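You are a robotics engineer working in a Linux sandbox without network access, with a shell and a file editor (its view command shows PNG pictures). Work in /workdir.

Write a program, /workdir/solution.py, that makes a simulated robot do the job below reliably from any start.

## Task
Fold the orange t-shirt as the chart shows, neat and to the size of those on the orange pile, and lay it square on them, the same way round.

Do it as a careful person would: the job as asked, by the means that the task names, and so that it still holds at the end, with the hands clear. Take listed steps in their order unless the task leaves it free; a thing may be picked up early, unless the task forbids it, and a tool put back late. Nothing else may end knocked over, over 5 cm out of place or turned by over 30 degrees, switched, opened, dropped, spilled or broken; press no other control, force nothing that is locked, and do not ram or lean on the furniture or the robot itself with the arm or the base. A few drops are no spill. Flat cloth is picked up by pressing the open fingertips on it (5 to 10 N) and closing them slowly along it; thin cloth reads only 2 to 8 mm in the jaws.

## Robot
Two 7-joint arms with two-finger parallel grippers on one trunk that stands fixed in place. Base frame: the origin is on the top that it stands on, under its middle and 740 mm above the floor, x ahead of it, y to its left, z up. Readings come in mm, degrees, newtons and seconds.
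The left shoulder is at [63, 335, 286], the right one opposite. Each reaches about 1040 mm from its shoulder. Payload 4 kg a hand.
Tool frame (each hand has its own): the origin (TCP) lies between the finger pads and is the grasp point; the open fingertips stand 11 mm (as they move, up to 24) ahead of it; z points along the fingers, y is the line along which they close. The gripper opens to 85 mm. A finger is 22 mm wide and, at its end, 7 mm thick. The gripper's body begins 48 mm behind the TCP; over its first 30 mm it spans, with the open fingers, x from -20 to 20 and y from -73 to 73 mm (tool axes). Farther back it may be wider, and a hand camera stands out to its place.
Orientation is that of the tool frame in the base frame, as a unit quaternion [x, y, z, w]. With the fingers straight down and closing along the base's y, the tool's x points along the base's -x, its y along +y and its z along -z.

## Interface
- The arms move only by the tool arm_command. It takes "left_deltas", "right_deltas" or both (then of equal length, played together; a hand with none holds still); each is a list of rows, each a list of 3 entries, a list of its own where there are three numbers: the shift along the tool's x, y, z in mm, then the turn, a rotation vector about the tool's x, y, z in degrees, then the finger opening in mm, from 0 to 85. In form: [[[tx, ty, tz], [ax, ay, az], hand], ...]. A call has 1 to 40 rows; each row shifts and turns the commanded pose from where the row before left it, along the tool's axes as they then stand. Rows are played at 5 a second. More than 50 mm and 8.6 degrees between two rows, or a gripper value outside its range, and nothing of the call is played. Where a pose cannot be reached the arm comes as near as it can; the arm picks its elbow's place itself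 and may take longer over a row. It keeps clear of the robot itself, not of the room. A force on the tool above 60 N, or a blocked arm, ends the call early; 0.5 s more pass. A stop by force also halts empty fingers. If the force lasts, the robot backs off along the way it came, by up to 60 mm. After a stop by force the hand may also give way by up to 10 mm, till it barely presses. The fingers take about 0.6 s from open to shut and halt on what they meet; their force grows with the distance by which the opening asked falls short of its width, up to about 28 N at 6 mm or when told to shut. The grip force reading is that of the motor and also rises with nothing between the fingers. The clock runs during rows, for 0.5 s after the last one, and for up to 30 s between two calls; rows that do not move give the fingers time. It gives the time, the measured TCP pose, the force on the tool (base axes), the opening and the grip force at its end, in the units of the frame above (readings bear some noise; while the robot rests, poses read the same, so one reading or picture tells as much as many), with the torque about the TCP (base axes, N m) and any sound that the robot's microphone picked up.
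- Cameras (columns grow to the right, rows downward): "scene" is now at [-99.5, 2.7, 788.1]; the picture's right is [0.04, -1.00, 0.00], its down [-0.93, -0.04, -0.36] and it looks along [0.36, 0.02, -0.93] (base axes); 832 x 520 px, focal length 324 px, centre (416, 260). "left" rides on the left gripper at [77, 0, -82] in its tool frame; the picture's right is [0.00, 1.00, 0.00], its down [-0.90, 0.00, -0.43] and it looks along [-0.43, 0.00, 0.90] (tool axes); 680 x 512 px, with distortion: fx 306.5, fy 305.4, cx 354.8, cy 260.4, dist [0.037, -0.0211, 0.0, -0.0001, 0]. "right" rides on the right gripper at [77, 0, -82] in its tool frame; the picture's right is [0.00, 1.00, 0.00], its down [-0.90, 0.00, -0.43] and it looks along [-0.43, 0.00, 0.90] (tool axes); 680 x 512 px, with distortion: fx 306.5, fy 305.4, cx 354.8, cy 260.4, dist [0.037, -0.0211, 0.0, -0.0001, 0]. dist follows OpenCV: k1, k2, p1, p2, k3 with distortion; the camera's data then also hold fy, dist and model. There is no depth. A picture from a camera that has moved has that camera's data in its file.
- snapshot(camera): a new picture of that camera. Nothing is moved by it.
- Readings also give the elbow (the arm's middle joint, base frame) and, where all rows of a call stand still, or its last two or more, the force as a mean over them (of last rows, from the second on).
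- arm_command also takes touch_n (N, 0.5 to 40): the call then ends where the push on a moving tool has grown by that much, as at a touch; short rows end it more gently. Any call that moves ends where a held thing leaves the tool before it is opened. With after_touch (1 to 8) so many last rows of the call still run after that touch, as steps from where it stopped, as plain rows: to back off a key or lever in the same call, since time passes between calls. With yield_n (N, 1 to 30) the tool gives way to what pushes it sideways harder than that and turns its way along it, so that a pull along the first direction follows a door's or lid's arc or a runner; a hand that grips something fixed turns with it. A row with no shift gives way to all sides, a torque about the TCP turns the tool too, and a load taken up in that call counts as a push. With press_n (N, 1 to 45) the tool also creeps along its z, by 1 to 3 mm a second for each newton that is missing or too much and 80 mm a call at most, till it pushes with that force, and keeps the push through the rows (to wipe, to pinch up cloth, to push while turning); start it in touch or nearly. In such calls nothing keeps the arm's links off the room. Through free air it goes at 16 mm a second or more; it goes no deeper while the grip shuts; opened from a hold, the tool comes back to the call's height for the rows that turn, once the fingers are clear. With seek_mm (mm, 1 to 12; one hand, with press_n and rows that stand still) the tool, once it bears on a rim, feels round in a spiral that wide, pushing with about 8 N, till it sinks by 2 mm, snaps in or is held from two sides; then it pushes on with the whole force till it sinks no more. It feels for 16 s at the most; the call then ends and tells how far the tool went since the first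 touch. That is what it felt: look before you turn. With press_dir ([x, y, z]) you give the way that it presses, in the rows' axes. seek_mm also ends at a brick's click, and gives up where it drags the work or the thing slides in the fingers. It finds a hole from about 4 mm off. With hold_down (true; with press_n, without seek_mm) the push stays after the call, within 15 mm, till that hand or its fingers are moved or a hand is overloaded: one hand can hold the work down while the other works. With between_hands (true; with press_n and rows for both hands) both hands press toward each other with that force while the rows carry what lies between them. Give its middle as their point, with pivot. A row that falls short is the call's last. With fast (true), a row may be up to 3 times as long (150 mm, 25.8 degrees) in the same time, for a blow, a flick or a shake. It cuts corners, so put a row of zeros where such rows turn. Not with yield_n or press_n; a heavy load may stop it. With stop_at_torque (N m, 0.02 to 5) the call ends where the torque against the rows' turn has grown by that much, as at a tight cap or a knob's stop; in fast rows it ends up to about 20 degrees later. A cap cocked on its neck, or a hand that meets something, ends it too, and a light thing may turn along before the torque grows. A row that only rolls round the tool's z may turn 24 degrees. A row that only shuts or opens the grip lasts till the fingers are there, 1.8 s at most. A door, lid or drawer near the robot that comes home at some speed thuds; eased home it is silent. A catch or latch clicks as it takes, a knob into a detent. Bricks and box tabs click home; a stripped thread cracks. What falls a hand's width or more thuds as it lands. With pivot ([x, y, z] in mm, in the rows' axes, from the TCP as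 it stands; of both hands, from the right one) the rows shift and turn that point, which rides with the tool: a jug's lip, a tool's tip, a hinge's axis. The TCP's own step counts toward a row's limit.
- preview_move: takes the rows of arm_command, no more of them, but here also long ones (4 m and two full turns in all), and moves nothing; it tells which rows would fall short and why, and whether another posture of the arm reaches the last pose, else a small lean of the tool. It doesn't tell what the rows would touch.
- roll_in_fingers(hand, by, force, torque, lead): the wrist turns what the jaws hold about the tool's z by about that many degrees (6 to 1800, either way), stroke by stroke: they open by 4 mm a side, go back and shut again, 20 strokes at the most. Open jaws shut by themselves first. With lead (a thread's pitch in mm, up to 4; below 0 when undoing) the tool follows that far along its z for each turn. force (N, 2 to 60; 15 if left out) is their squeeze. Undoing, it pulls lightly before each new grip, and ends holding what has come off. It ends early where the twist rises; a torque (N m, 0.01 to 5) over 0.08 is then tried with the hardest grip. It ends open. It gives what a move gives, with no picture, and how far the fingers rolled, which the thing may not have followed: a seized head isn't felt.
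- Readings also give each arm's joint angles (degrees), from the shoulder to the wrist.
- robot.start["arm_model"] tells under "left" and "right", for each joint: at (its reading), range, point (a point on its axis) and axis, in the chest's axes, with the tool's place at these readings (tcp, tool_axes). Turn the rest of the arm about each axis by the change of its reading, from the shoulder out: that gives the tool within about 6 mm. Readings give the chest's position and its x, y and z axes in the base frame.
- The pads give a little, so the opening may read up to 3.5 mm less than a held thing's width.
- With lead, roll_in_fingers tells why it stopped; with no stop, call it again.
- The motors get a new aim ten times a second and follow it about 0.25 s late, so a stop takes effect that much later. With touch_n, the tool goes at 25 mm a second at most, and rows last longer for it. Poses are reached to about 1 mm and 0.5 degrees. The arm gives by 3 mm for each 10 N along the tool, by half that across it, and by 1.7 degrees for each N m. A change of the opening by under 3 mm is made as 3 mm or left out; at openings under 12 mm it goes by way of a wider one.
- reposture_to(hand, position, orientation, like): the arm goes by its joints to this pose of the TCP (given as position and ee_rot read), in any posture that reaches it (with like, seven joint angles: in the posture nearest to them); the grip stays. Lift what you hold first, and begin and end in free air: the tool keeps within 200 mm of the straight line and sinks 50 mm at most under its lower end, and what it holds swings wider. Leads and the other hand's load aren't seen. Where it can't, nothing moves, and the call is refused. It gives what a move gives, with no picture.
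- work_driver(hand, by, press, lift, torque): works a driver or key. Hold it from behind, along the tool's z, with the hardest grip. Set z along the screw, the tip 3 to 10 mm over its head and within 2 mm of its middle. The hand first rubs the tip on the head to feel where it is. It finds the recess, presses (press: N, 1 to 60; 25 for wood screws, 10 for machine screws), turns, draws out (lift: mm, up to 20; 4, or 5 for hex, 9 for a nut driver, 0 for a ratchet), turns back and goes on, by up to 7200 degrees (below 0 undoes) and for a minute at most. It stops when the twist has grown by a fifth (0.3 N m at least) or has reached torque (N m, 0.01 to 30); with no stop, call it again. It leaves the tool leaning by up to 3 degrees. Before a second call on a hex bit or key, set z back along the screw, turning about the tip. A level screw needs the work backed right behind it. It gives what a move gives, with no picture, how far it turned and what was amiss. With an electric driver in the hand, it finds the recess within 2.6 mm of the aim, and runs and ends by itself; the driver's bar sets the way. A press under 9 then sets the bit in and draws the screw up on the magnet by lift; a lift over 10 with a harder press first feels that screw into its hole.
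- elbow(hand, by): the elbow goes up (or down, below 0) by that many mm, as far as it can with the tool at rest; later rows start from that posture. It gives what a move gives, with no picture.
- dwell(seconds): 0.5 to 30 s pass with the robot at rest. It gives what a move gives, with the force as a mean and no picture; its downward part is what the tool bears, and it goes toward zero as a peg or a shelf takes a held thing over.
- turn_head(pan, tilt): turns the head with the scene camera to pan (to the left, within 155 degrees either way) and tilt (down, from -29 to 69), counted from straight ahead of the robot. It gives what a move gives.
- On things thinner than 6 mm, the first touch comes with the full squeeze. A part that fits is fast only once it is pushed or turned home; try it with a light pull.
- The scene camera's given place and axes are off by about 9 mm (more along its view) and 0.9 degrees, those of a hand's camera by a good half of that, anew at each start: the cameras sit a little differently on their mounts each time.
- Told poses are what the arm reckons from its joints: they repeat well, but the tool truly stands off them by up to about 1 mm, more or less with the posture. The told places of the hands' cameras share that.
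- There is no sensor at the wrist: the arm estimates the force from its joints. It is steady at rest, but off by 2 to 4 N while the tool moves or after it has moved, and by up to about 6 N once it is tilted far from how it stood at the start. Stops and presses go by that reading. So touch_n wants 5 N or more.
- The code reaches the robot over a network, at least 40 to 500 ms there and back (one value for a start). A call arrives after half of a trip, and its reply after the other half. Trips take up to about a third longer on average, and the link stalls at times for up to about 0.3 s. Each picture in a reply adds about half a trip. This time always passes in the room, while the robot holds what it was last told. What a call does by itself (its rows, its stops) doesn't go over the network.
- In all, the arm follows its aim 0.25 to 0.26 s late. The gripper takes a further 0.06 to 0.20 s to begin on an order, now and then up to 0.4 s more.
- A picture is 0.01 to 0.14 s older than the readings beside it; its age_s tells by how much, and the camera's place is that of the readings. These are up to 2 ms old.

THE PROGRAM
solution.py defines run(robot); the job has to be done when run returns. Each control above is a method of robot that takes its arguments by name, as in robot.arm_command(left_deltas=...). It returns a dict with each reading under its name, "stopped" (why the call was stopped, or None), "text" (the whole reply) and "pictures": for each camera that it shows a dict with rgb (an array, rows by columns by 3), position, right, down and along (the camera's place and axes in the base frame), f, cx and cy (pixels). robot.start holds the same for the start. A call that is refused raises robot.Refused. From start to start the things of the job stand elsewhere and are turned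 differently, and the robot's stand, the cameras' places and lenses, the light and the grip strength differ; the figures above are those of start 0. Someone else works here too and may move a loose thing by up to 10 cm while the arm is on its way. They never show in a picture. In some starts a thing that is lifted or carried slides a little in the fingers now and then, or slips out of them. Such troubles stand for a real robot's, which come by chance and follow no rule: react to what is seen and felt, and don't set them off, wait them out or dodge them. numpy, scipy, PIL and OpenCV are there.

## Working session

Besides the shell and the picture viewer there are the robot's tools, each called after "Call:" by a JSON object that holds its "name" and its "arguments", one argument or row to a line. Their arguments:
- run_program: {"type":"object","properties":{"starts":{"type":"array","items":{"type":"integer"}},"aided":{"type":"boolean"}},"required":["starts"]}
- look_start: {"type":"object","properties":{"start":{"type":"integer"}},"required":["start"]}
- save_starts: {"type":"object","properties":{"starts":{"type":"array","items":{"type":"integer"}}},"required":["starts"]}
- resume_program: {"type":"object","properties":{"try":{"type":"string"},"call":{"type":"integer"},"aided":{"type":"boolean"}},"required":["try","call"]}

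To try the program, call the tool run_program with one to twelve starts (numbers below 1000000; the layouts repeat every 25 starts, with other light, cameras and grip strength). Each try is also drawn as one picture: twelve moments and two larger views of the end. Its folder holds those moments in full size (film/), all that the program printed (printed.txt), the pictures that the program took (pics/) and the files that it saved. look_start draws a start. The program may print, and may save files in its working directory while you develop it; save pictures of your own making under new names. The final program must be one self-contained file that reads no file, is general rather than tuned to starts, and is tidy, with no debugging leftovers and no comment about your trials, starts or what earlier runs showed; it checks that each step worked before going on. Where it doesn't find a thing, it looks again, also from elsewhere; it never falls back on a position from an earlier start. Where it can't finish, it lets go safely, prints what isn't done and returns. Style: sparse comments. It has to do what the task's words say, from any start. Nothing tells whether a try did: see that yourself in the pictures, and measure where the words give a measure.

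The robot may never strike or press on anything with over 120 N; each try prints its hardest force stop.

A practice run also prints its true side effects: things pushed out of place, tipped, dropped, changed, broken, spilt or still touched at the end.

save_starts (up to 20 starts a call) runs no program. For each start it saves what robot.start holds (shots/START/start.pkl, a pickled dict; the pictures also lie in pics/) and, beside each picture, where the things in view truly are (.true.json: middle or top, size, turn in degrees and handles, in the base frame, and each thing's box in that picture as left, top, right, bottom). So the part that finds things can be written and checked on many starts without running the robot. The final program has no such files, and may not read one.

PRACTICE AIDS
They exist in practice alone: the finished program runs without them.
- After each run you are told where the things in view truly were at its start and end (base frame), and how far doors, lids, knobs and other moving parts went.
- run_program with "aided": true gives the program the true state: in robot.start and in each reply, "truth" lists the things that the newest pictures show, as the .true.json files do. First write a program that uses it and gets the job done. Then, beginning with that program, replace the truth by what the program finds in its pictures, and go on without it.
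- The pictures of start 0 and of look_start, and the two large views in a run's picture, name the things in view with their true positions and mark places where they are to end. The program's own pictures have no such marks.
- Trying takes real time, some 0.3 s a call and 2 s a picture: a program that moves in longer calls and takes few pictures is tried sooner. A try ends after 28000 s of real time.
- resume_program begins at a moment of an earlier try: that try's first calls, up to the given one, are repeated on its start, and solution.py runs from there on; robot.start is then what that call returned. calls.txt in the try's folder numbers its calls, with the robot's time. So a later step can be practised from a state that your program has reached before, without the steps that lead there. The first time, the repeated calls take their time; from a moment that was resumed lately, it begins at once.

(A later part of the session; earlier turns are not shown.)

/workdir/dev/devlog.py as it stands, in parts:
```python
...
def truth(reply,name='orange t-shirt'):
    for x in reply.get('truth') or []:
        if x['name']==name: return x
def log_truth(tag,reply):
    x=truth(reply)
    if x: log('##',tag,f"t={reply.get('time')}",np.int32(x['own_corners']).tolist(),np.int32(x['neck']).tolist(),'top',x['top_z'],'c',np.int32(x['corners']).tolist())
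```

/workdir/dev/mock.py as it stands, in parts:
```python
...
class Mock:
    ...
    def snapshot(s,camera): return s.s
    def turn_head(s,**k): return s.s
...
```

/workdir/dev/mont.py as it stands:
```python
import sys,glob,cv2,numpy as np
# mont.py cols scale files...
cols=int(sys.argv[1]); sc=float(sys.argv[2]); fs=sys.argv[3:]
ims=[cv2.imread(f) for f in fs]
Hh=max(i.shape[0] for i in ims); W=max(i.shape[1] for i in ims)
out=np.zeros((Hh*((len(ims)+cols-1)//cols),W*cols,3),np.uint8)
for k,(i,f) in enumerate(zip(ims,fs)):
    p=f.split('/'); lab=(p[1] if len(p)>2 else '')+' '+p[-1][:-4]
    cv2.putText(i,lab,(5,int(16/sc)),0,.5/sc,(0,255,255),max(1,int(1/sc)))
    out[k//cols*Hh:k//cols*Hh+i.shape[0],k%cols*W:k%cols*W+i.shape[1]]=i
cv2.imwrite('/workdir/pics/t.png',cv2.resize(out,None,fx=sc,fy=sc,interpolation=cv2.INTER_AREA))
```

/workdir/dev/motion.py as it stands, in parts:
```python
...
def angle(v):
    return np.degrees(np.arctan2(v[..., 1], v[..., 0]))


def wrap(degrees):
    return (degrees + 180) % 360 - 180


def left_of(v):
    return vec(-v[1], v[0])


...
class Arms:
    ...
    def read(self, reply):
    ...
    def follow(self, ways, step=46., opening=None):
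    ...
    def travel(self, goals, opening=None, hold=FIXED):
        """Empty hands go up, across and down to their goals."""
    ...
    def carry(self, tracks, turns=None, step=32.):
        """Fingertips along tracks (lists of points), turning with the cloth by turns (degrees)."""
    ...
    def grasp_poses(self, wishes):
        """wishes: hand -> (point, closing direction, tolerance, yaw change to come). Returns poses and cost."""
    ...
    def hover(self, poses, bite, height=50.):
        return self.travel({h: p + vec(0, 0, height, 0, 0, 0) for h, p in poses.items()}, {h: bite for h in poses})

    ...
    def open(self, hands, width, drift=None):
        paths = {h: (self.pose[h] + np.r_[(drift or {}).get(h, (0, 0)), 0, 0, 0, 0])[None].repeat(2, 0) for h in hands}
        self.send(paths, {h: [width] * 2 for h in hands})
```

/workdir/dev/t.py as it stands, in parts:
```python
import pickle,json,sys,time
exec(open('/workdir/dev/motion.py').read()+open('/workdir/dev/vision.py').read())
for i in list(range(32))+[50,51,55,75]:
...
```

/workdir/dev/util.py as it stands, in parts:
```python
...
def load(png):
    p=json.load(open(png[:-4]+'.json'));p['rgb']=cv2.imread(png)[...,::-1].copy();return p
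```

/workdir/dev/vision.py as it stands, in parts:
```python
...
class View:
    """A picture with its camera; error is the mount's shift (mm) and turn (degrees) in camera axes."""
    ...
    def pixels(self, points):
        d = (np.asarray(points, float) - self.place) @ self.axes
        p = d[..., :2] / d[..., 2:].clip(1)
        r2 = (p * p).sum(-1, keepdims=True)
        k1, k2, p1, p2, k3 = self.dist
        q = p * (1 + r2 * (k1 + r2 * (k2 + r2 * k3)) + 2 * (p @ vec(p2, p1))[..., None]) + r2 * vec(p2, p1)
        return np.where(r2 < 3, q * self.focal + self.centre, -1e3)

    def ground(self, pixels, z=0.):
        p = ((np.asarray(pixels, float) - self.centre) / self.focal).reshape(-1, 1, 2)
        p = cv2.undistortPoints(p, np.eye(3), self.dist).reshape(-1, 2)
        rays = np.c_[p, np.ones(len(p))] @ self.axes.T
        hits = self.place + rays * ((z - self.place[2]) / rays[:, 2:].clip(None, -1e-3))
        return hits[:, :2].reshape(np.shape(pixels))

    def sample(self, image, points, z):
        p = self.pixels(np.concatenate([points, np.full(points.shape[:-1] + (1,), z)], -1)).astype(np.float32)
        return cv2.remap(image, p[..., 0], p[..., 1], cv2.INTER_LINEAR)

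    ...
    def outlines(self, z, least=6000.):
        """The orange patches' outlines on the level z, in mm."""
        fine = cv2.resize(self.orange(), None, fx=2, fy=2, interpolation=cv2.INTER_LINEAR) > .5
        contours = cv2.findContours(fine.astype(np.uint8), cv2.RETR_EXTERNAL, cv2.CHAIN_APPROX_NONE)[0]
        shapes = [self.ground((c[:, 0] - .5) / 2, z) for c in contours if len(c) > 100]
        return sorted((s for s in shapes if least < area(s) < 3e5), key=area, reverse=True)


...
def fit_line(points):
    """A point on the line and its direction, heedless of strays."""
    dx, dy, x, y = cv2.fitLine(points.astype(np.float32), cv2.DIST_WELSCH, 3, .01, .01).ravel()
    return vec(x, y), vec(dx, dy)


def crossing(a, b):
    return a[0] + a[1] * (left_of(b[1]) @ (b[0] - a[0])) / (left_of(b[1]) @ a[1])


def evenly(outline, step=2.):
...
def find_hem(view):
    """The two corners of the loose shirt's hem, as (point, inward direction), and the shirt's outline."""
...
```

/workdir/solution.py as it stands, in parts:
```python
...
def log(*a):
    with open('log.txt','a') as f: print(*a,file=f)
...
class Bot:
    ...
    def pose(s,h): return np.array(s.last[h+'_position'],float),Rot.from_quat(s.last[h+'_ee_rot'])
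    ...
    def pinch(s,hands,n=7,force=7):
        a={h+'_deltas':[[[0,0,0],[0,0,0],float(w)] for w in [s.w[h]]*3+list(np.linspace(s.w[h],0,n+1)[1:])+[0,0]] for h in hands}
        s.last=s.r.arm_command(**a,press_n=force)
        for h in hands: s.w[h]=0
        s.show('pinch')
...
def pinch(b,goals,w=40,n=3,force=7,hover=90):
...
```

```bash
cd /workdir; python - <<'EOF'
import json
L=json.load(open('dev/layouts.json')); L['16']['a']=45; L['16']['edge']=325.
json.dump(L,open('dev/layouts.json','w'))
EOF
cat > dev/xlib.py <<'EOF'

class Frame:
    """u runs from the hem to the collar, v to its left."""

    def __init__(self, origin, degrees):
        self.origin, self.degrees = np.array(origin[:2], float), float(degrees)
        self.u = way(self.degrees)
        self.v = left_of(self.u)

    def at(self, u, v, z=0.):
        return np.r_[self.origin + u * self.u + v * self.v, z]

    def local(self, points):
        d = np.asarray(points)[..., :2] - self.origin
        return np.stack([d @ self.u, d @ self.v], -1)

LAY=__LAY__
def which(robot):
    c=np.array(truth(robot.start)['own_corners'])[:2,:2]
    return min(LAY,key=lambda k:np.abs(np.array(LAY[k]['hem'])-c).sum())

class X:
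    def __init__(s,robot):
        s.robot=robot; s.arms=Arms(robot); s.k=which(robot); s.lay=LAY[s.k]; s.edge=s.lay['edge']
        pic=robot.start['pictures']['scene']; v=View(pic)
        hem,_=find_hem(v); px=v.pixels([np.r_[p,3] for p,_ in hem])
        s.hem=np.array(truth(robot.start)['own_corners'])[:2,:2]; s.inward=[d for _,d in hem]
        tc=s.hem+2*np.array(s.inward)
        s.err=least_squares(lambda e:np.r_[((View(pic,e).ground(px,3.)-tc)/1.5).ravel(),e/vec(7,7,12,.7,.7,.7)],np.zeros(6)).x
        log('err',np.round(s.err,1))
    def look(s,tag):
        r=s.robot.snapshot(camera='scene'); log_truth(tag,r)
        if 'pictures' not in r or isinstance(s.robot,globals().get('Mock',())): return None
        s.view=View(r['pictures']['scene'],s.err)
        g=np.stack(np.meshgrid(np.arange(560,-160,-1.5),np.arange(400,-440,-1.5),indexing='ij'),-1)
        cv2.imwrite(f'o_{tag}.png',s.view.sample(s.view.rgb,g,4.)[...,::-1])
        return s.view
    def loop(s,near):
        sh=s.view.outlines(4.,15000.)
        return evenly(min(sh,key=lambda o:np.linalg.norm(o.mean(0)-near[:2])))
    def park(s):
        s.arms.travel({'left':vec(400,480,200,200,0,0),'right':vec(430,-520,200,160,0,0)},hold=vec(.3,.3,.3,.02,.1,.1))
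    def grab(s,wishes,bite=40.,drift=None):
        poses,cost=s.arms.grasp_poses(wishes); log('grasp cost %.0f'%cost,{h:np.int32(p).tolist() for h,p in poses.items()})
        s.arms.hover(poses,bite); s.arms.pinch(poses,drift)
    def first(s,F):
        a=s.arms; d=angle(s.hem[0]-s.hem[1]); turn=wrap(F.degrees-90-d)
        s.grab({h:(np.r_[p+24*i,3],d,20,turn) for h,p,i in zip(HANDS,s.hem,s.inward)})
        def pair(c,z,w,deg): return [np.r_[c[:2]+sg*w/2*way(deg),z] for sg in (1,-1)]
        e=d+turn; p0=[a.pose[h][:3] for h in HANDS]; m=(p0[0]+p0[1])/2
        K=[[p+vec(0,0,200) for p in p0],pair(vec(320,m[1]),490,335,d),pair(vec(320,m[1])/2+F.at(455,0)[:2]/2,490,335,d+turn/2),pair(F.at(465,0),490,338,e),
           pair(F.at(440,0),430,338,e),pair(F.at(345,0),325,338,e),pair(F.at(175,0),160,338,e),pair(F.at(17,0),14,338,e)]
        a.carry({h:[k[i] for k in K] for i,h in enumerate(HANDS)},[0,0,turn/2,turn,turn,turn,turn,turn])
def side_line(P,axis,sign,lo,hi,beyond):
    """outer boundary: coordinate `axis` extreme in direction sign, for other coordinate in lo..hi"""
    q=P[(P[:,1-axis]>lo)&(P[:,1-axis]<hi)&(sign*P[:,axis]>beyond)]
    return fit_line(q)
EOF
cat > dev/x1.py <<'EOF'

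def run(robot):
    x=X(robot); a=x.arms; var=VAR.get(x.k,0); log('layout',x.k,'var',var)
    robot.turn_head(pan=0,tilt=69)
    F=Frame((285,200),270)
    x.first(F)
    a.open(HANDS,36.)
    x.park()
    sl=vec(365,-215); hc=vec(0,-175)
    if x.look('1'):
        P=F.local(x.loop(F.at(235,0)))
        hem=side_line(P,0,-1,-150,40,-60); side=side_line(P[abs(P[:,0]-200)>60],1,-1,30,270,120)
        c=crossing(hem,side); deg=F.degrees+angle(side[1]*np.sign(side[1][0]))
        F=Frame(F.at(*c)[:2]+175*left_of(way(deg)),deg); P=F.local(x.loop(F.at(235,0)))
        q=P[(P[:,0]>345)&(P[:,0]<385)]; sl=q[q[:,1].argmin()]
        log('frame',np.int32(F.origin),round(deg,1),'sleeve',np.int32(sl),'len',int(P[:,0].max()))
    fold=-103
    closing=F.degrees+(90 if var['across'] else 0); inset=var['inset']
    pts={'left':vec(20,-175+inset),'right':vec(sl[0],sl[1]+inset)}
    x.grab({h:(F.at(*p,3),closing,10,0) for h,p in pts.items()},var['bite'])
    ways={}
    for h,p in pts.items():
        r=fold-p[1]; p0=a.pose[h].copy(); ways[h]=[]
        for k,(dv,z) in enumerate([(.25*r,.55*r),(r,.85*r),(1.7*r,.55*r+8),(2*r,16)]):
            lean=p0[4:]+(-F.v*var['lean']-p0[4:])*(k+1)/4
            ways[h].append((np.r_[F.at(p[0],p[1]+dv,z),p0[3],lean],vec(5,5,5,.1,.3,.3)))
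    a.follow(ways,25.)
    x.look('2a')
    a.open(HANDS,var['bite'])
    x.park(); x.look('2')
    # drag
    G=Frame((0,0),0); G=Frame(vec(170,-40)-235*way(262),262)
    pts={'left':vec(30,fold+20),'right':vec(400,fold+20)}
    x.grab({h:(F.at(*p,6),F.degrees+90,30,0) for h,p in pts.items()},36.)
    a.carry({h:[F.at(*p,14),G.at(*p,14)] for h,p in pts.items()},[0,wrap(G.degrees-F.degrees)],22.)
    a.open(HANDS,36.)
    x.park(); x.look('3')
V=lambda across,inset,lean,bite: dict(across=across,inset=inset,lean=lean,bite=bite)
VAR={'2':V(0,16,0,40.),'4':V(0,16,45,40.),'7':V(1,24,0,36.),'10':V(1,4,0,50.),'12':V(1,4,25,50.),'13':V(0,12,45,26.),'0':V(0,16,30,40.),'9':V(1,10,0,40.)}
EOF
cat > dev/build.py <<'EOF'
import sys,json
s=''.join(open('/workdir/dev/'+f+'.py').read() for f in ['motion','vision','devlog']+sys.argv[1:])
s=s.replace('__LAY__',repr(json.load(open('/workdir/dev/layouts.json'))))
open('/workdir/solution.py','w').write(s)
EOF
cat > dev/dry.py <<'EOF'
import sys,os,time
sys.path.insert(0,'/workdir/dev'); from mock import Mock
os.makedirs('/tmp/dry',exist_ok=True); os.chdir('/tmp/dry')
exec(open('/workdir/solution.py').read())
for i in sys.argv[1:]:
    open('log.txt','w').close(); t=time.time(); run(Mock(int(i))); print('=====',i,'%.1f s'%(time.time()-t))
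    L=open('log.txt').read().split('\n')
    print('\n'.join(l[:230] for l in L if len(sys.argv)==2 or 'strain' in l or 'cost' in l))
EOF
python dev/build.py xlib x1; python dev/dry.py 2
```

```text
===== 2 0.3 s
err [ 1.3  2.1 -9.8 -0.3  0.2  0.5]
layout 2 var {'across': 0, 'inset': 16, 'lean': 0, 'bite': 40.0}
grasp cost 8 {'left': [342, -67, 3, -10, 0, 0], 'right': [290, -344, 3, 169, -3, 0]}
t=5.2 r=0  | l [342,-67,53,-10,0,0] e0/0 F[0,0,0] w40.0 g0 | r [290,-344,54,170,-4,1] e0/0 F[0,0,0] w40.0 g0
t=6.2 r=0  | l [342,-67,6,-10,0,0] e0/0 F[0,0,0] w40.0 g0 | r [290,-344,7,170,-4,1] e0/0 F[0,0,0] w40.0 g0
t=8.0 r=0  | l [342,-67,6,-10,0,0] e0/0 F[0,0,0] w3 g0 | r [290,-344,7,170,-4,1] e0/0 F[0,0,0] w3 g0
t=16.6 r=0  | l [116,-65,247,83,4,1] e0/0 F[0,0,0] w3 g0 | r [454,-65,247,270,-4,10] e0/0 F[0,0,0] w3 g0
t=19.4 r=0  | l [116,183,14,88,-5,15] e0/0 F[0,0,0] w3 g0 | r [454,183,14,270,-1,3] e0/0 F[0,0,0] w3 g0
t=20.4 r=0  | l [116,183,14,88,-5,15] e0/0 F[0,0,0] w36.0 g0 | r [454,183,14,270,-1,3] e0/0 F[0,0,0] w36.0 g0
t=24.6 r=0  | l [400,480,200,200,0,0] e0/0 F[0,0,0] w36.0 g0 | r [430,-520,200,160,0,0] e0/0 F[0,0,0] w36.0 g0
## 1 t=24.6 [[353, -46, 2], [296, -369, 2], [77, -212, 1], [79, -128, 1]] [113, -197, 35] top 105.0 c [[353, -46, 2], [67, -103, 28], [76, -231, 8], [380, -276, 3]]
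grasp cost 91 {'left': [116, 181, 7, 173, -23, 2], 'right': [76, -166, 8, 190, -27, -4]}
t=27.8 r=0  | l [116,181,57,173,-24,3] e0/0 F[0,0,0] w40.0 g0 | r [76,-167,58,190,-28,-5] e0/0 F[0,0,0] w40.0 g0
t=28.8 r=0  | l [116,181,10,173,-24,3] e0/0 F[0,0,0] w40.0 g0 | r [76,-167,11,190,-28,-5] e0/0 F[0,0,0] w40.0 g0
t=30.6 r=0  | l [116,181,10,173,-24,3] e0/0 F[0,0,0] w3 g0 | r [76,-167,11,190,-28,-5] e0/0 F[0,0,0] w3 g0
t=33.4 r=0  | l [238,180,16,173,-1,1] e0/0 F[0,0,0] w3 g0 | r [278,-165,16,190,0,0] e0/0 F[0,0,0] w3 g0
## 2a t=33.4 [[353, -46, 2], [296, -369, 2], [77, -212, 1], [79, -128, 1]] [113, -197, 35] top 105.0 c [[353, -46, 2], [67, -103, 28], [76, -231, 8], [380, -276, 3]]
t=34.4 r=0  | l [238,180,16,173,-1,1] e0/0 F[0,0,0] w40.0 g0 | r [278,-165,16,190,0,0] e0/0 F[0,0,0] w40.0 g0
t=37.2 r=0  | l [400,480,200,200,0,0] e0/0 F[0,0,0] w40.0 g0 | r [430,-520,200,160,0,0] e0/0 F[0,0,0] w40.0 g0
## 2 t=37.199999999999996 [[353, -46, 2], [296, -369, 2], [77, -212, 1], [79, -128, 1]] [113, -197, 35] top 105.0 c [[353, -46, 2], [67, -103, 28], [76, -231, 8], [380, -276, 3]]
grasp cost 26 {'left': [200, 178, 7, 100, -1, 7], 'right': [201, -210, 9, 270, 0, -16]}
t=40.8 r=0  | l [200,179,58,100,-1,8] e0/0 F[0,0,0] w36.0 g0 | r [202,-211,59,270,0,-16] e0/0 F[0,0,0] w36.0 g0
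t=41.8 r=0  | l [200,179,11,100,-1,8] e0/0 F[0,0,0] w36.0 g0 | r [202,-211,12,270,0,-16] e0/0 F[0,0,0] w36.0 g0
t=43.6 r=0  | l [200,179,11,100,-1,8] e0/0 F[0,0,0] w3 g0 | r [202,-211,12,270,0,-16] e0/0 F[0,0,0] w3 g0
t=45.6 r=0  | l [116,175,14,92,-5,13] e0/0 F[0,0,0] w3 g0 | r [65,-192,14,262,-3,-19] e0/0 F[0,0,0] w3 g0
t=46.6 r=0  | l [116,175,14,92,-5,13] e0/0 F[0,0,0] w36.0 g0 | r [65,-192,14,262,-3,-19] e0/0 F[0,0,0] w36.0 g0
t=50.4 r=0  | l [400,480,200,200,0,0] e0/0 F[0,0,0] w36.0 g0 | r [430,-520,200,160,0,-1] e0/0 F[0,0,0] w36.0 g0
## 3 t=50.39999999999999 [[353, -46, 2], [296, -369, 2], [77, -212, 1], [79, -128, 1]] [113, -197, 35] top 105.0 c [[353, -46, 2], [67, -103, 28], [76, -231, 8], [380, -276, 3]]
```

Call:
{"name": "run_program", "arguments": {
  "starts": [2,4,7,10,12,13,0,9],
  "aided": true
}}

```text
start 2: the program ran to its end; ended at 69 s after 24 calls; force stops 0; side effects: none; picture: runs/009_start2/film.png
truly, at the start (base frame, mm): orange t-shirt middle [177.0, -177.0, 23.0], its own corners (two of the hem, then the upper outer ends) [[353.0, -46.0, 2.0], [296.0, -369.0, 2.0], [77.0, -212.0, 1.0], [79.0, -128.0, 1.0]], the middle of its top edge [113.0, -197.0, 35.0], 37% lying open; folded orange t-shirt middle [225.0, -543.0, 31.0], turned 103.0 degrees; folded orange t-shirt middle [225.0, -553.0, 10.0], turned 100.0 degrees
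truly, at the end (base frame, mm): orange t-shirt middle [330.0, -29.0, -1.0], its own corners (two of the hem, then the upper outer ends) [[232.0, 197.0, 17.0], [447.0, 218.0, -21.0], [438.0, -147.0, -118.0], [333.0, -160.0, 11.0]], the middle of its top edge [294.0, -247.0, 2.0], 56% lying open; folded orange t-shirt middle [225.0, -543.0, 31.0], turned 103.0 degrees; folded orange t-shirt middle [225.0, -553.0, 10.0], turned 100.0 degrees

start 4: the program ran to its end; ended at 71 s after 24 calls; force stops 0; side effects: none; picture: runs/009_start4/film.png
truly, at the start (base frame, mm): orange t-shirt middle [153.0, -183.0, 23.0], its own corners (two of the hem, then the upper outer ends) [[317.0, -39.0, 2.0], [286.0, -365.0, 2.0], [55.0, -226.0, 1.0], [50.0, -142.0, 1.0]], the middle of its top edge [90.0, -208.0, 35.0], 38% lying open; folded orange t-shirt middle [148.0, -612.0, 31.0], turned 115.0 degrees; folded orange t-shirt middle [151.0, -615.0, 10.0], turned 112.0 degrees
truly, at the end (base frame, mm): orange t-shirt middle [324.0, -33.0, -2.0], its own corners (two of the hem, then the upper outer ends) [[292.0, 222.0, 17.0], [446.0, 212.0, -28.0], [439.0, -159.0, -114.0], [294.0, -172.0, 14.0]], the middle of its top edge [282.0, -250.0, 2.0], 61% lying open; folded orange t-shirt middle [148.0, -612.0, 31.0], turned 115.0 degrees; folded orange t-shirt middle [151.0, -615.0, 10.0], turned 112.0 degrees

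start 7: the program ran to its end; ended at 87 s after 24 calls; force stops 0; side effects: none; picture: runs/009_start7/film.png
truly, at the start (base frame, mm): orange t-shirt middle [116.0, -187.0, 23.0], its own corners (two of the hem, then the upper outer ends) [[260.0, -23.0, 2.0], [272.0, -350.0, 2.0], [25.0, -243.0, 1.0], [9.0, -161.0, 1.0]], the middle of its top edge [58.0, -221.0, 35.0], 38% lying open; folded orange t-shirt middle [210.0, -549.0, 31.0], turned 69.0 degrees; folded orange t-shirt middle [211.0, -555.0, 10.0], turned 67.0 degrees
truly, at the end (base frame, mm): orange t-shirt middle [204.0, -52.0, 6.0], its own corners (two of the hem, then the upper outer ends) [[136.0, 192.0, 16.0], [371.0, 189.0, 2.0], [427.0, -199.0, 4.0], [111.0, -155.0, 23.0]], the middle of its top edge [150.0, -260.0, 3.0], 74% lying open; folded orange t-shirt middle [210.0, -549.0, 31.0], turned 69.0 degrees; folded orange t-shirt middle [211.0, -555.0, 10.0], turned 67.0 degrees

start 10: the program ran to its end; ended at 78 s after 24 calls; force stops 0; side effects: none; picture: runs/009_start10/film.png
truly, at the start (base frame, mm): orange t-shirt middle [155.0, -205.0, 23.0], its own corners (two of the hem, then the upper outer ends) [[340.0, -89.0, 2.0], [257.0, -406.0, 2.0], [52.0, -232.0, 1.0], [60.0, -148.0, 1.0]], the middle of its top edge [89.0, -220.0, 35.0], 38% lying open; folded orange t-shirt middle [165.0, -574.0, 31.0], turned 67.0 degrees; folded orange t-shirt middle [166.0, -582.0, 10.0], turned 64.0 degrees
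truly, at the end (base frame, mm): orange t-shirt middle [193.0, -58.0, 5.0], its own corners (two of the hem, then the upper outer ends) [[181.0, 185.0, 13.0], [369.0, 162.0, 2.0], [392.0, -227.0, 7.0], [162.0, -162.0, 32.0]], the middle of its top edge [109.0, -263.0, 2.0], 72% lying open; folded orange t-shirt middle [165.0, -574.0, 31.0], turned 67.0 degrees; folded orange t-shirt middle [166.0, -582.0, 10.0], turned 64.0 degrees

start 12: the program ran to its end; ended at 72 s after 24 calls; force stops 0; side effects: none; picture: runs/009_start12/film.png
truly, at the start (base frame, mm): orange t-shirt middle [133.0, -163.0, 23.0], its own corners (two of the hem, then the upper outer ends) [[332.0, -71.0, 2.0], [209.0, -375.0, 2.0], [27.0, -176.0, 1.0], [47.0, -95.0, 1.0]], the middle of its top edge [66.0, -169.0, 35.0], 37% lying open; folded orange t-shirt middle [187.0, -602.0, 31.0], turned 74.0 degrees; folded orange t-shirt middle [189.0, -604.0, 10.0], turned 72.0 degrees
truly, at the end (base frame, mm): orange t-shirt middle [204.0, -51.0, 5.0], its own corners (two of the hem, then the upper outer ends) [[181.0, 192.0, 16.0], [372.0, 185.0, 9.0], [422.0, -204.0, 7.0], [150.0, -156.0, 27.0]], the middle of its top edge [140.0, -259.0, 2.0], 74% lying open; folded orange t-shirt middle [187.0, -602.0, 31.0], turned 74.0 degrees; folded orange t-shirt middle [189.0, -604.0, 10.0], turned 72.0 degrees

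start 13: the program ran to its end; ended at 81 s after 24 calls; force stops 0; side effects: none; picture: runs/009_start13/film.png
truly, at the start (base frame, mm): orange t-shirt middle [163.0, -154.0, 23.0], its own corners (two of the hem, then the upper outer ends) [[293.0, 21.0, 2.0], [332.0, -305.0, 2.0], [77.0, -217.0, 1.0], [55.0, -136.0, 1.0]], the middle of its top edge [108.0, -192.0, 35.0], 38% lying open; folded orange t-shirt middle [215.0, -557.0, 31.0], turned 109.0 degrees; folded orange t-shirt middle [217.0, -565.0, 10.0], turned 106.0 degrees
truly, at the end (base frame, mm): orange t-shirt middle [226.0, -40.0, 5.0], its own corners (two of the hem, then the upper outer ends) [[187.0, 201.0, 25.0], [381.0, 209.0, 9.0], [447.0, -170.0, -23.0], [127.0, -153.0, 23.0]], the middle of its top edge [186.0, -249.0, 2.0], 76% lying open; folded orange t-shirt middle [215.0, -557.0, 31.0], turned 109.0 degrees; folded orange t-shirt middle [217.0, -565.0, 10.0], turned 106.0 degrees

start 0: the program ran to its end; ended at 80 s after 24 calls; force stops 0; side effects: none; picture: runs/009_start0/film.png
truly, at the start (base frame, mm): orange t-shirt middle [66.0, -145.0, 23.0], its own corners (two of the hem, then the upper outer ends) [[191.0, 34.0, 2.0], [239.0, -290.0, 2.0], [-18.0, -210.0, 1.0], [-43.0, -130.0, 1.0]], the middle of its top edge [12.0, -184.0, 34.0], 38% lying open; folded orange t-shirt middle [114.0, -535.0, 31.0], turned 108.0 degrees; folded orange t-shirt middle [116.0, -544.0, 10.0], turned 105.0 degrees
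truly, at the end (base frame, mm): orange t-shirt middle [315.0, -30.0, -13.0], its own corners (two of the hem, then the upper outer ends) [[262.0, 219.0, 19.0], [379.0, 207.0, -53.0], [382.0, -137.0, -175.0], [327.0, -159.0, 17.0]], the middle of its top edge [301.0, -248.0, 2.0], 49% lying open; folded orange t-shirt middle [114.0, -535.0, 31.0], turned 108.0 degrees; folded orange t-shirt middle [116.0, -544.0, 10.0], turned 105.0 degrees

start 9: the program ran to its end; ended at 83 s after 24 calls; force stops 0; side effects: none; picture: runs/009_start9/film.png
truly, at the start (base frame, mm): orange t-shirt middle [82.0, -166.0, 23.0], its own corners (two of the hem, then the upper outer ends) [[221.0, 3.0, 2.0], [243.0, -324.0, 2.0], [-7.0, -224.0, 1.0], [-25.0, -142.0, 1.0]], the middle of its top edge [25.0, -201.0, 35.0], 38% lying open; folded orange t-shirt middle [149.0, -533.0, 31.0], turned 78.0 degrees; folded orange t-shirt middle [151.0, -532.0, 10.0], turned 76.0 degrees
truly, at the end (base frame, mm): orange t-shirt middle [195.0, -63.0, 6.0], its own corners (two of the hem, then the upper outer ends) [[160.0, 180.0, 17.0], [355.0, 170.0, 11.0], [395.0, -218.0, -17.0], [124.0, -163.0, 20.0]], the middle of its top edge [124.0, -270.0, 2.0], 72% lying open; folded orange t-shirt middle [149.0, -533.0, 31.0], turned 78.0 degrees; folded orange t-shirt middle [151.0, -532.0, 10.0], turned 76.0 degrees
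```

```bash
cd /workdir; python dev/mont.py 6 0.56 $(for i in 2 4 7 10 12 13 0 9; do for k in 1 2 3; do echo runs/009_start$i/o_$k.png; done; done); grep -h -A1 '!!\|strain' runs/009_*/log.txt | cut -c1-300 | head -20; cut -c1-200 runs/009_start2/log.txt
```

```text
   plan strain 8 knot 15/26 pair (np.int64(4), np.int64(14)) at [116, -240, 430, 71, 15, -10, 454, -240, 430, 270, -7, 29]
t=24.6 r=199  | l [117,-43,224,85,3,2] e2/1 F[3,1,2] w4.1 g7 | r [454,-42,221,270,-6,7] e5/0 F[-3,0,-2] w3.5 g5
err [ 1.3  2.1 -9.8 -0.3  0.2  0.5]
layout 2 var {'across': 0, 'inset': 16, 'lean': 0, 'bite': 40.0}
grasp cost 8 {'left': [342, -67, 3, -10, 0, 0], 'right': [290, -344, 3, 169, -3, 0]}
t=6.7 r=6  | l [343,-67,53,-10,0,0] e0/0 F[1,-1,1] w40.4 g0 | r [290,-344,53,170,-4,1] e1/0 F[0,1,-1] w40.4 g0
t=7.8 r=13  | l [342,-67,6,-10,0,0] e1/0 F[0,0,0] w40.4 g0 | r [290,-345,7,170,-4,1] e1/0 F[-1,0,-1] w40.4 g0
t=15.4 r=109  | l [342,-69,3,-10,0,-1] e4/1 F[2,-1,7] w4.4 g5 | r [290,-344,4,170,-4,1] e4/0 F[0,0,7] w3.6 g4
t=24.1 r=202  | l [117,-65,244,83,3,3] e4/0 F[2,-3,-1] w4.0 g4 | r [451,-65,244,270,-4,10] e4/0 F[-5,-1,0] w3.6 g5
t=26.9 r=231  | l [115,182,16,88,-5,15] e2/0 F[4,-1,0] w4.4 g5 | r [455,185,15,270,-1,3] e2/0 F[-2,-3,-1] w3.6 g5
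t=28.3 r=244  | l [115,183,16,88,-5,15] e1/1 F[1,-1,2] w36.4 g0 | r [457,183,15,270,-1,3] e2/0 F[0,-1,0] w36.8 g0
t=33.1 r=252  | l [399,482,199,200,0,0] e2/0 F[1,-1,0] w36.4 g0 | r [430,-519,199,160,0,0] e1/0 F[0,0,-2] w36.8 g0
## 1 t=None [[114, 192, 2], [446, 218, -21], [435, -150, -123], [96, -167, 1]] [303, -252, 2] top 21.0 c [[446, 218, -21], [118, 200, 2], [70, -186, 5], [432, -226, 1]]
frame [284 212] 272.1 sleeve [ 384 -227] len 481
grasp cost 99 {'left': [116, 187, 7, 172, -23, 3], 'right': [77, -181, 8, 192, -27, -5]}
t=36.5 r=257  | l [118,187,58,172,-24,4] e1/0 F[1,-2,0] w40.4 g0 | r [79,-181,57,192,-27,-6] e2/0 F[0,-1,-1] w40.8 g0
t=37.6 r=263  | l [117,187,10,172,-24,3] e1/0 F[2,-1,-1] w40.4 g0 | r [79,-181,10,192,-28,-6] e2/0 F[-2,-2,1] w40.8 g0
t=44.8 r=352  | l [115,186,7,172,-24,3] e5/1 F[1,-4,6] w5.2 g7 | r [75,-181,8,192,-28,-5] e4/1 F[-2,2,9] w6.4 g9
t=48.0 r=397  | l [238,192,14,172,-2,2] e2/1 F[1,-3,0] w4.8 g7 | r [305,-173,14,193,0,-1] e3/1 F[-2,1,1] w5.6 g6
## 2a t=None [[231, 194, 13], [448, 217, -20], [438, -148, -118], [330, -167, 12]] [293, -248, 2] top 38.0 c [[448, 217, -20], [230, 222, 5], [252, -264, 13], [435, -218, -4]]
t=50.4 r=423  | l [238,192,14,172,-2,2] e0/0 F[0,-1,0] w40.0 g0 | r [303,-174,14,192,0,-1] e2/1 F[-2,0,0] w39.6 g0
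t=53.4 r=436  | l [401,481,200,200,0,0] e1/0 F[-1,-1,1] w40.0 g0 | r [431,-519,200,160,0,0] e2/0 F[1,-1,0] w39.6 g0
## 2 t=None [[231, 196, 16], [447, 218, -21], [438, -147, -118], [333, -160, 11]] [294, -247, 2] top 35.0 c [[445, 220, -10], [230, 221, 5], [257, -263, 12], [436, -217, -4]]
grasp cost 23 {'left': [202, 189, 8, 92, 0, 11], 'right': [216, -201, 8, 272, 0, -11]}
t=57.4 r=443  | l [201,190,59,92,0,12] e2/0 F[1,-1,0] w36.0 g0 | r [218,-201,57,272,1,-12] e2/0 F[0,0,0] w35.6 g0
t=58.4 r=448  | l [203,190,12,92,0,12] e0/0 F[2,-1,1] w36.0 g0 | r [216,-202,11,272,0,-12] e1/0 F[0,0,0] w35.6 g0
t=60.8 r=463  | l [202,191,5,92,0,12] e7/0 F[1,-2,1] w0.0 g24 | r [217,-204,3,272,0,-12] e8/0 F[-1,0,11] w0.0 g24
t=63.0 r=468  | l [117,175,14,82,-5,13] e1/0 F[0,-1,1] w0.0 g24 | r [65,-193,10,262,-2,-19] e4/0 F[0,1,-1] w0.0 g24
t=64.4 r=469  | l [117,175,14,82,-5,13] e0/0 F[0,-1,1] w36.0 g0 | r [65,-192,10,262,-2,-19] e0/0 F[0,1,-1] w36.0 g0
t=68.6 r=475  | l [399,481,200,200,0,0] e2/0 F[0,-1,2] w36.0 g0 | r [430,-521,198,160,-1,-1] e2/0 F[-1,0,-1] w36.0 g0
## 3 t=None [[232, 197, 17], [447, 218, -21], [438, -147, -118], [333, -160, 11]] [294, -247, 2] top 35.0 c [[445, 220, -10], [230, 221, 5], [257, -262, 13], [436, -217, -4]]
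```

View /workdir/pics/t.png

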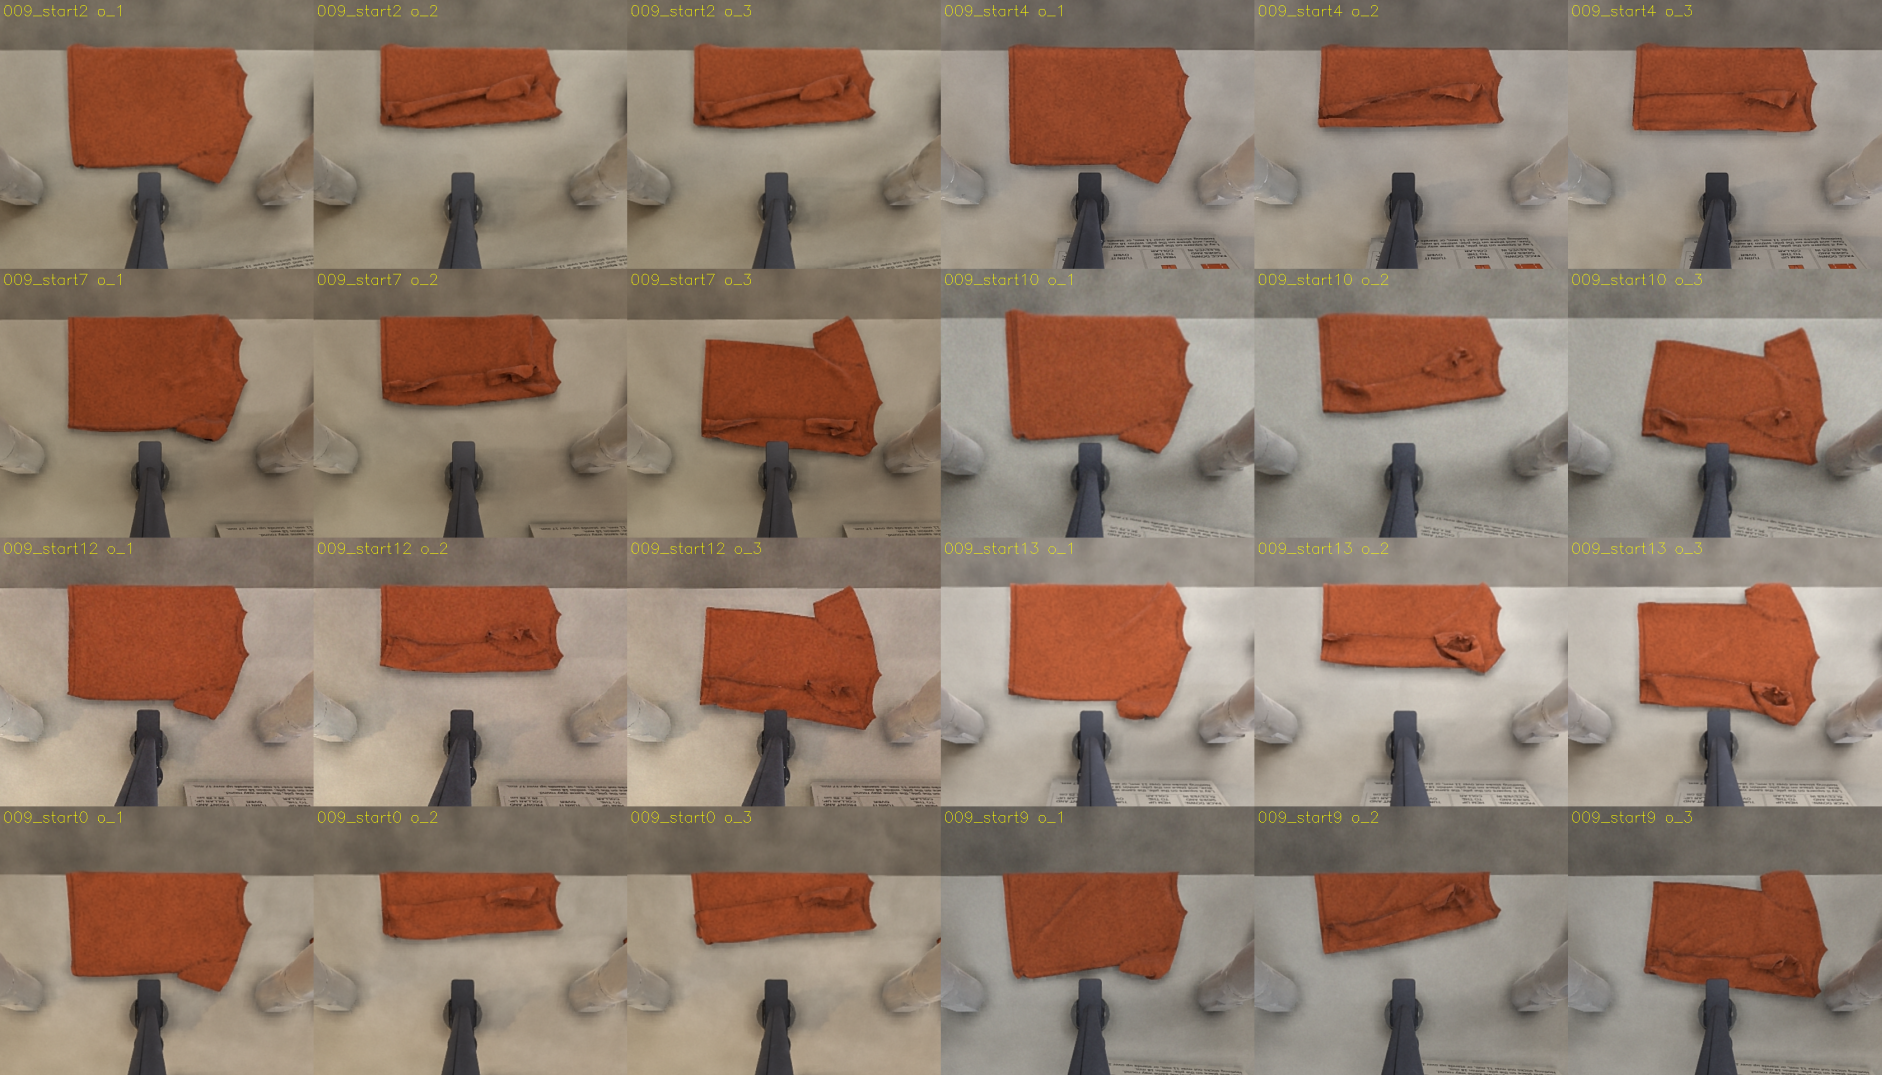

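```bash
cd /workdir; python - <<'EOF'
import cv2,numpy as np
ims=[]
for i in (2,4,7,10,12,13,0,9):
    a=cv2.imread(f'runs/009_start{i}/o_2.png')[70:270,105:465]; a=cv2.resize(a,None,fx=2,fy=2,interpolation=cv2.INTER_CUBIC)
    a=np.clip(a.astype(float)*170/np.percentile(a[...,2],80),0,255).astype(np.uint8)
    cv2.putText(a,str(i),(5,20),0,.7,(0,255,255),2); ims.append(a)
cv2.imwrite('pics/t.png',np.vstack([np.hstack(ims[i:i+2]) for i in range(0,8,2)]))
EOF
for i in 2 4 7 10 12 13 0 9; do echo $i; grep '## [12]' runs/009_start$i/log.txt | cut -c1-125;  grep -A3 'grasp cost' runs/009_start$i/log.txt | grep -o 'w[0-9.]* g[0-9]*' | grep -v 'g0$' | tr '\n' ' '; echo; done
```

```text
2
## 1 t=None [[114, 192, 2], [446, 218, -21], [435, -150, -123], [96, -167, 1]] [303, -252, 2] top 21.0 c [[446, 218, -21], [1
## 2a t=None [[231, 194, 13], [448, 217, -20], [438, -148, -118], [330, -167, 12]] [293, -248, 2] top 38.0 c [[448, 217, -20]
## 2 t=None [[231, 196, 16], [447, 218, -21], [438, -147, -118], [333, -160, 11]] [294, -247, 2] top 35.0 c [[445, 220, -10],
w4.4 g5 w3.6 g4 w5.2 g7 w6.4 g9 w0.0 g24 w0.0 g24 
4
## 1 t=None [[124, 214, 3], [441, 215, -27], [431, -148, -126], [97, -165, 1]] [301, -251, 2] top 22.0 c [[124, 214, 3], [70,
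## 2a t=None [[242, 196, 16], [444, 214, -25], [432, -146, -122], [316, -166, 5]] [298, -248, 2] top 27.0 c [[451, 219, -19],
## 2 t=None [[241, 210, 20], [444, 217, -29], [432, -147, -124], [313, -171, 14]] [299, -250, 2] top 29.0 c [[452, 222, -25],
w4.7 g4 w4.0 g4 w3.7 g20 w6.5 g8 w0.0 g18 w0.0 g15 
7
## 1 t=None [[139, 219, 12], [437, 214, -41], [449, -157, -121], [107, -152, 1]] [316, -241, 2] top 34.0 c [[446, 218, -37], 
## 2a t=None [[246, 207, 13], [435, 218, -34], [449, -156, -120], [259, -141, 10]] [314, -241, 3] top 38.0 c [[444, 223, -29]
## 2 t=None [[236, 208, 19], [435, 218, -34], [449, -156, -120], [257, -140, 13]] [314, -242, 3] top 40.0 c [[444, 223, -29],
w3.0 g9 w3.3 g6 w4.1 g14 w4.1 g41 w4.1 g11 w3.3 g15 
10
## 1 t=None [[106, 190, 9], [441, 226, -3], [433, -135, -125], [88, -155, 1]] [304, -250, 2] top 22.0 c [[441, 226, -3], [109
## 2a t=None [[242, 190, 18], [429, 230, 2], [439, -132, -115], [299, -143, 23]] [293, -248, 2] top 35.0 c [[429, 230, 2], [1
## 2 t=None [[258, 197, 15], [429, 230, 2], [439, -132, -115], [313, -132, 33]] [293, -248, 2] top 35.0 c [[429, 230, 2], [17
w3.6 g11 w3.2 g11 w2.9 g39 w2.9 g35 w2.9 g7 w4.8 g38 
12
## 1 t=None [[140, 219, 11], [445, 217, -39], [431, -147, -132], [96, -151, 1]] [306, -249, 2] top 20.0 c [[140, 219, 11], [7
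## 2a t=None [[275, 202, 24], [447, 221, -25], [438, -147, -121], [291, -145, 22]] [292, -249, 2] top 34.0 c [[447, 223, -14]
## 2 t=None [[289, 202, 21], [444, 218, -37], [433, -147, -127], [295, -143, 27]] [301, -250, 2] top 28.0 c [[448, 220, -26],
w3.6 g11 w3.1 g9 w2.9 g31 w3.6 g22 w3.1 g5 w4.3 g8 
13
## 1 t=None [[151, 215, 8], [446, 210, -45], [443, -145, -134], [100, -151, 1]] [315, -244, 2] top 29.0 c [[143, 219, 2], [79
## 2a t=None [[276, 200, 6], [445, 211, -46], [442, -144, -134], [271, -147, 13]] [314, -244, 2] top 34.0 c [[233, 220, 11], 
## 2 t=None [[288, 210, 21], [445, 211, -47], [441, -145, -134], [267, -151, 21]] [314, -247, 2] top 32.0 c [[231, 222, 10], 
w3.6 g6 w4.0 g6 w2.3 g17 w3.2 g20 w2.3 g13 w4.3 g5 
0
## 1 t=None [[109, 204, 2], [380, 203, -57], [380, -137, -173], [98, -182, 1]] [301, -252, 2] top 19.0 c [[109, 204, 2], [66,
## 2a t=None [[228, 190, 7], [378, 202, -61], [383, -135, -172], [326, -164, 13]] [298, -248, 2] top 26.0 c [[387, 224, -32],
## 2 t=None [[271, 212, 24], [377, 202, -62], [381, -139, -175], [327, -159, 17]] [301, -248, 2] top 33.0 c [[387, 224, -33],
w3.2 g11 w1.6 g28 w4.8 g8 w5.2 g6 w0.0 g22 w0.0 g21 
9
## 1 t=None [[99, 194, 8], [388, 240, -52], [379, -101, -190], [108, -153, 1]] [332, -235, 2] top 30.0 c [[388, 240, -52], [9
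## 2a t=None [[228, 206, 12], [390, 246, -37], [382, -90, -190], [309, -130, 13]] [336, -232, 2] top 38.0 c [[390, 246, -37],
## 2 t=None [[228, 207, 13], [390, 246, -37], [381, -89, -190], [304, -129, 16]] [336, -232, 2] top 40.0 c [[390, 246, -37], 
w4.3 g8 w3.5 g4 w4.1 g5 w3.5 g8 w4.1 g34 w4.3 g6 
```

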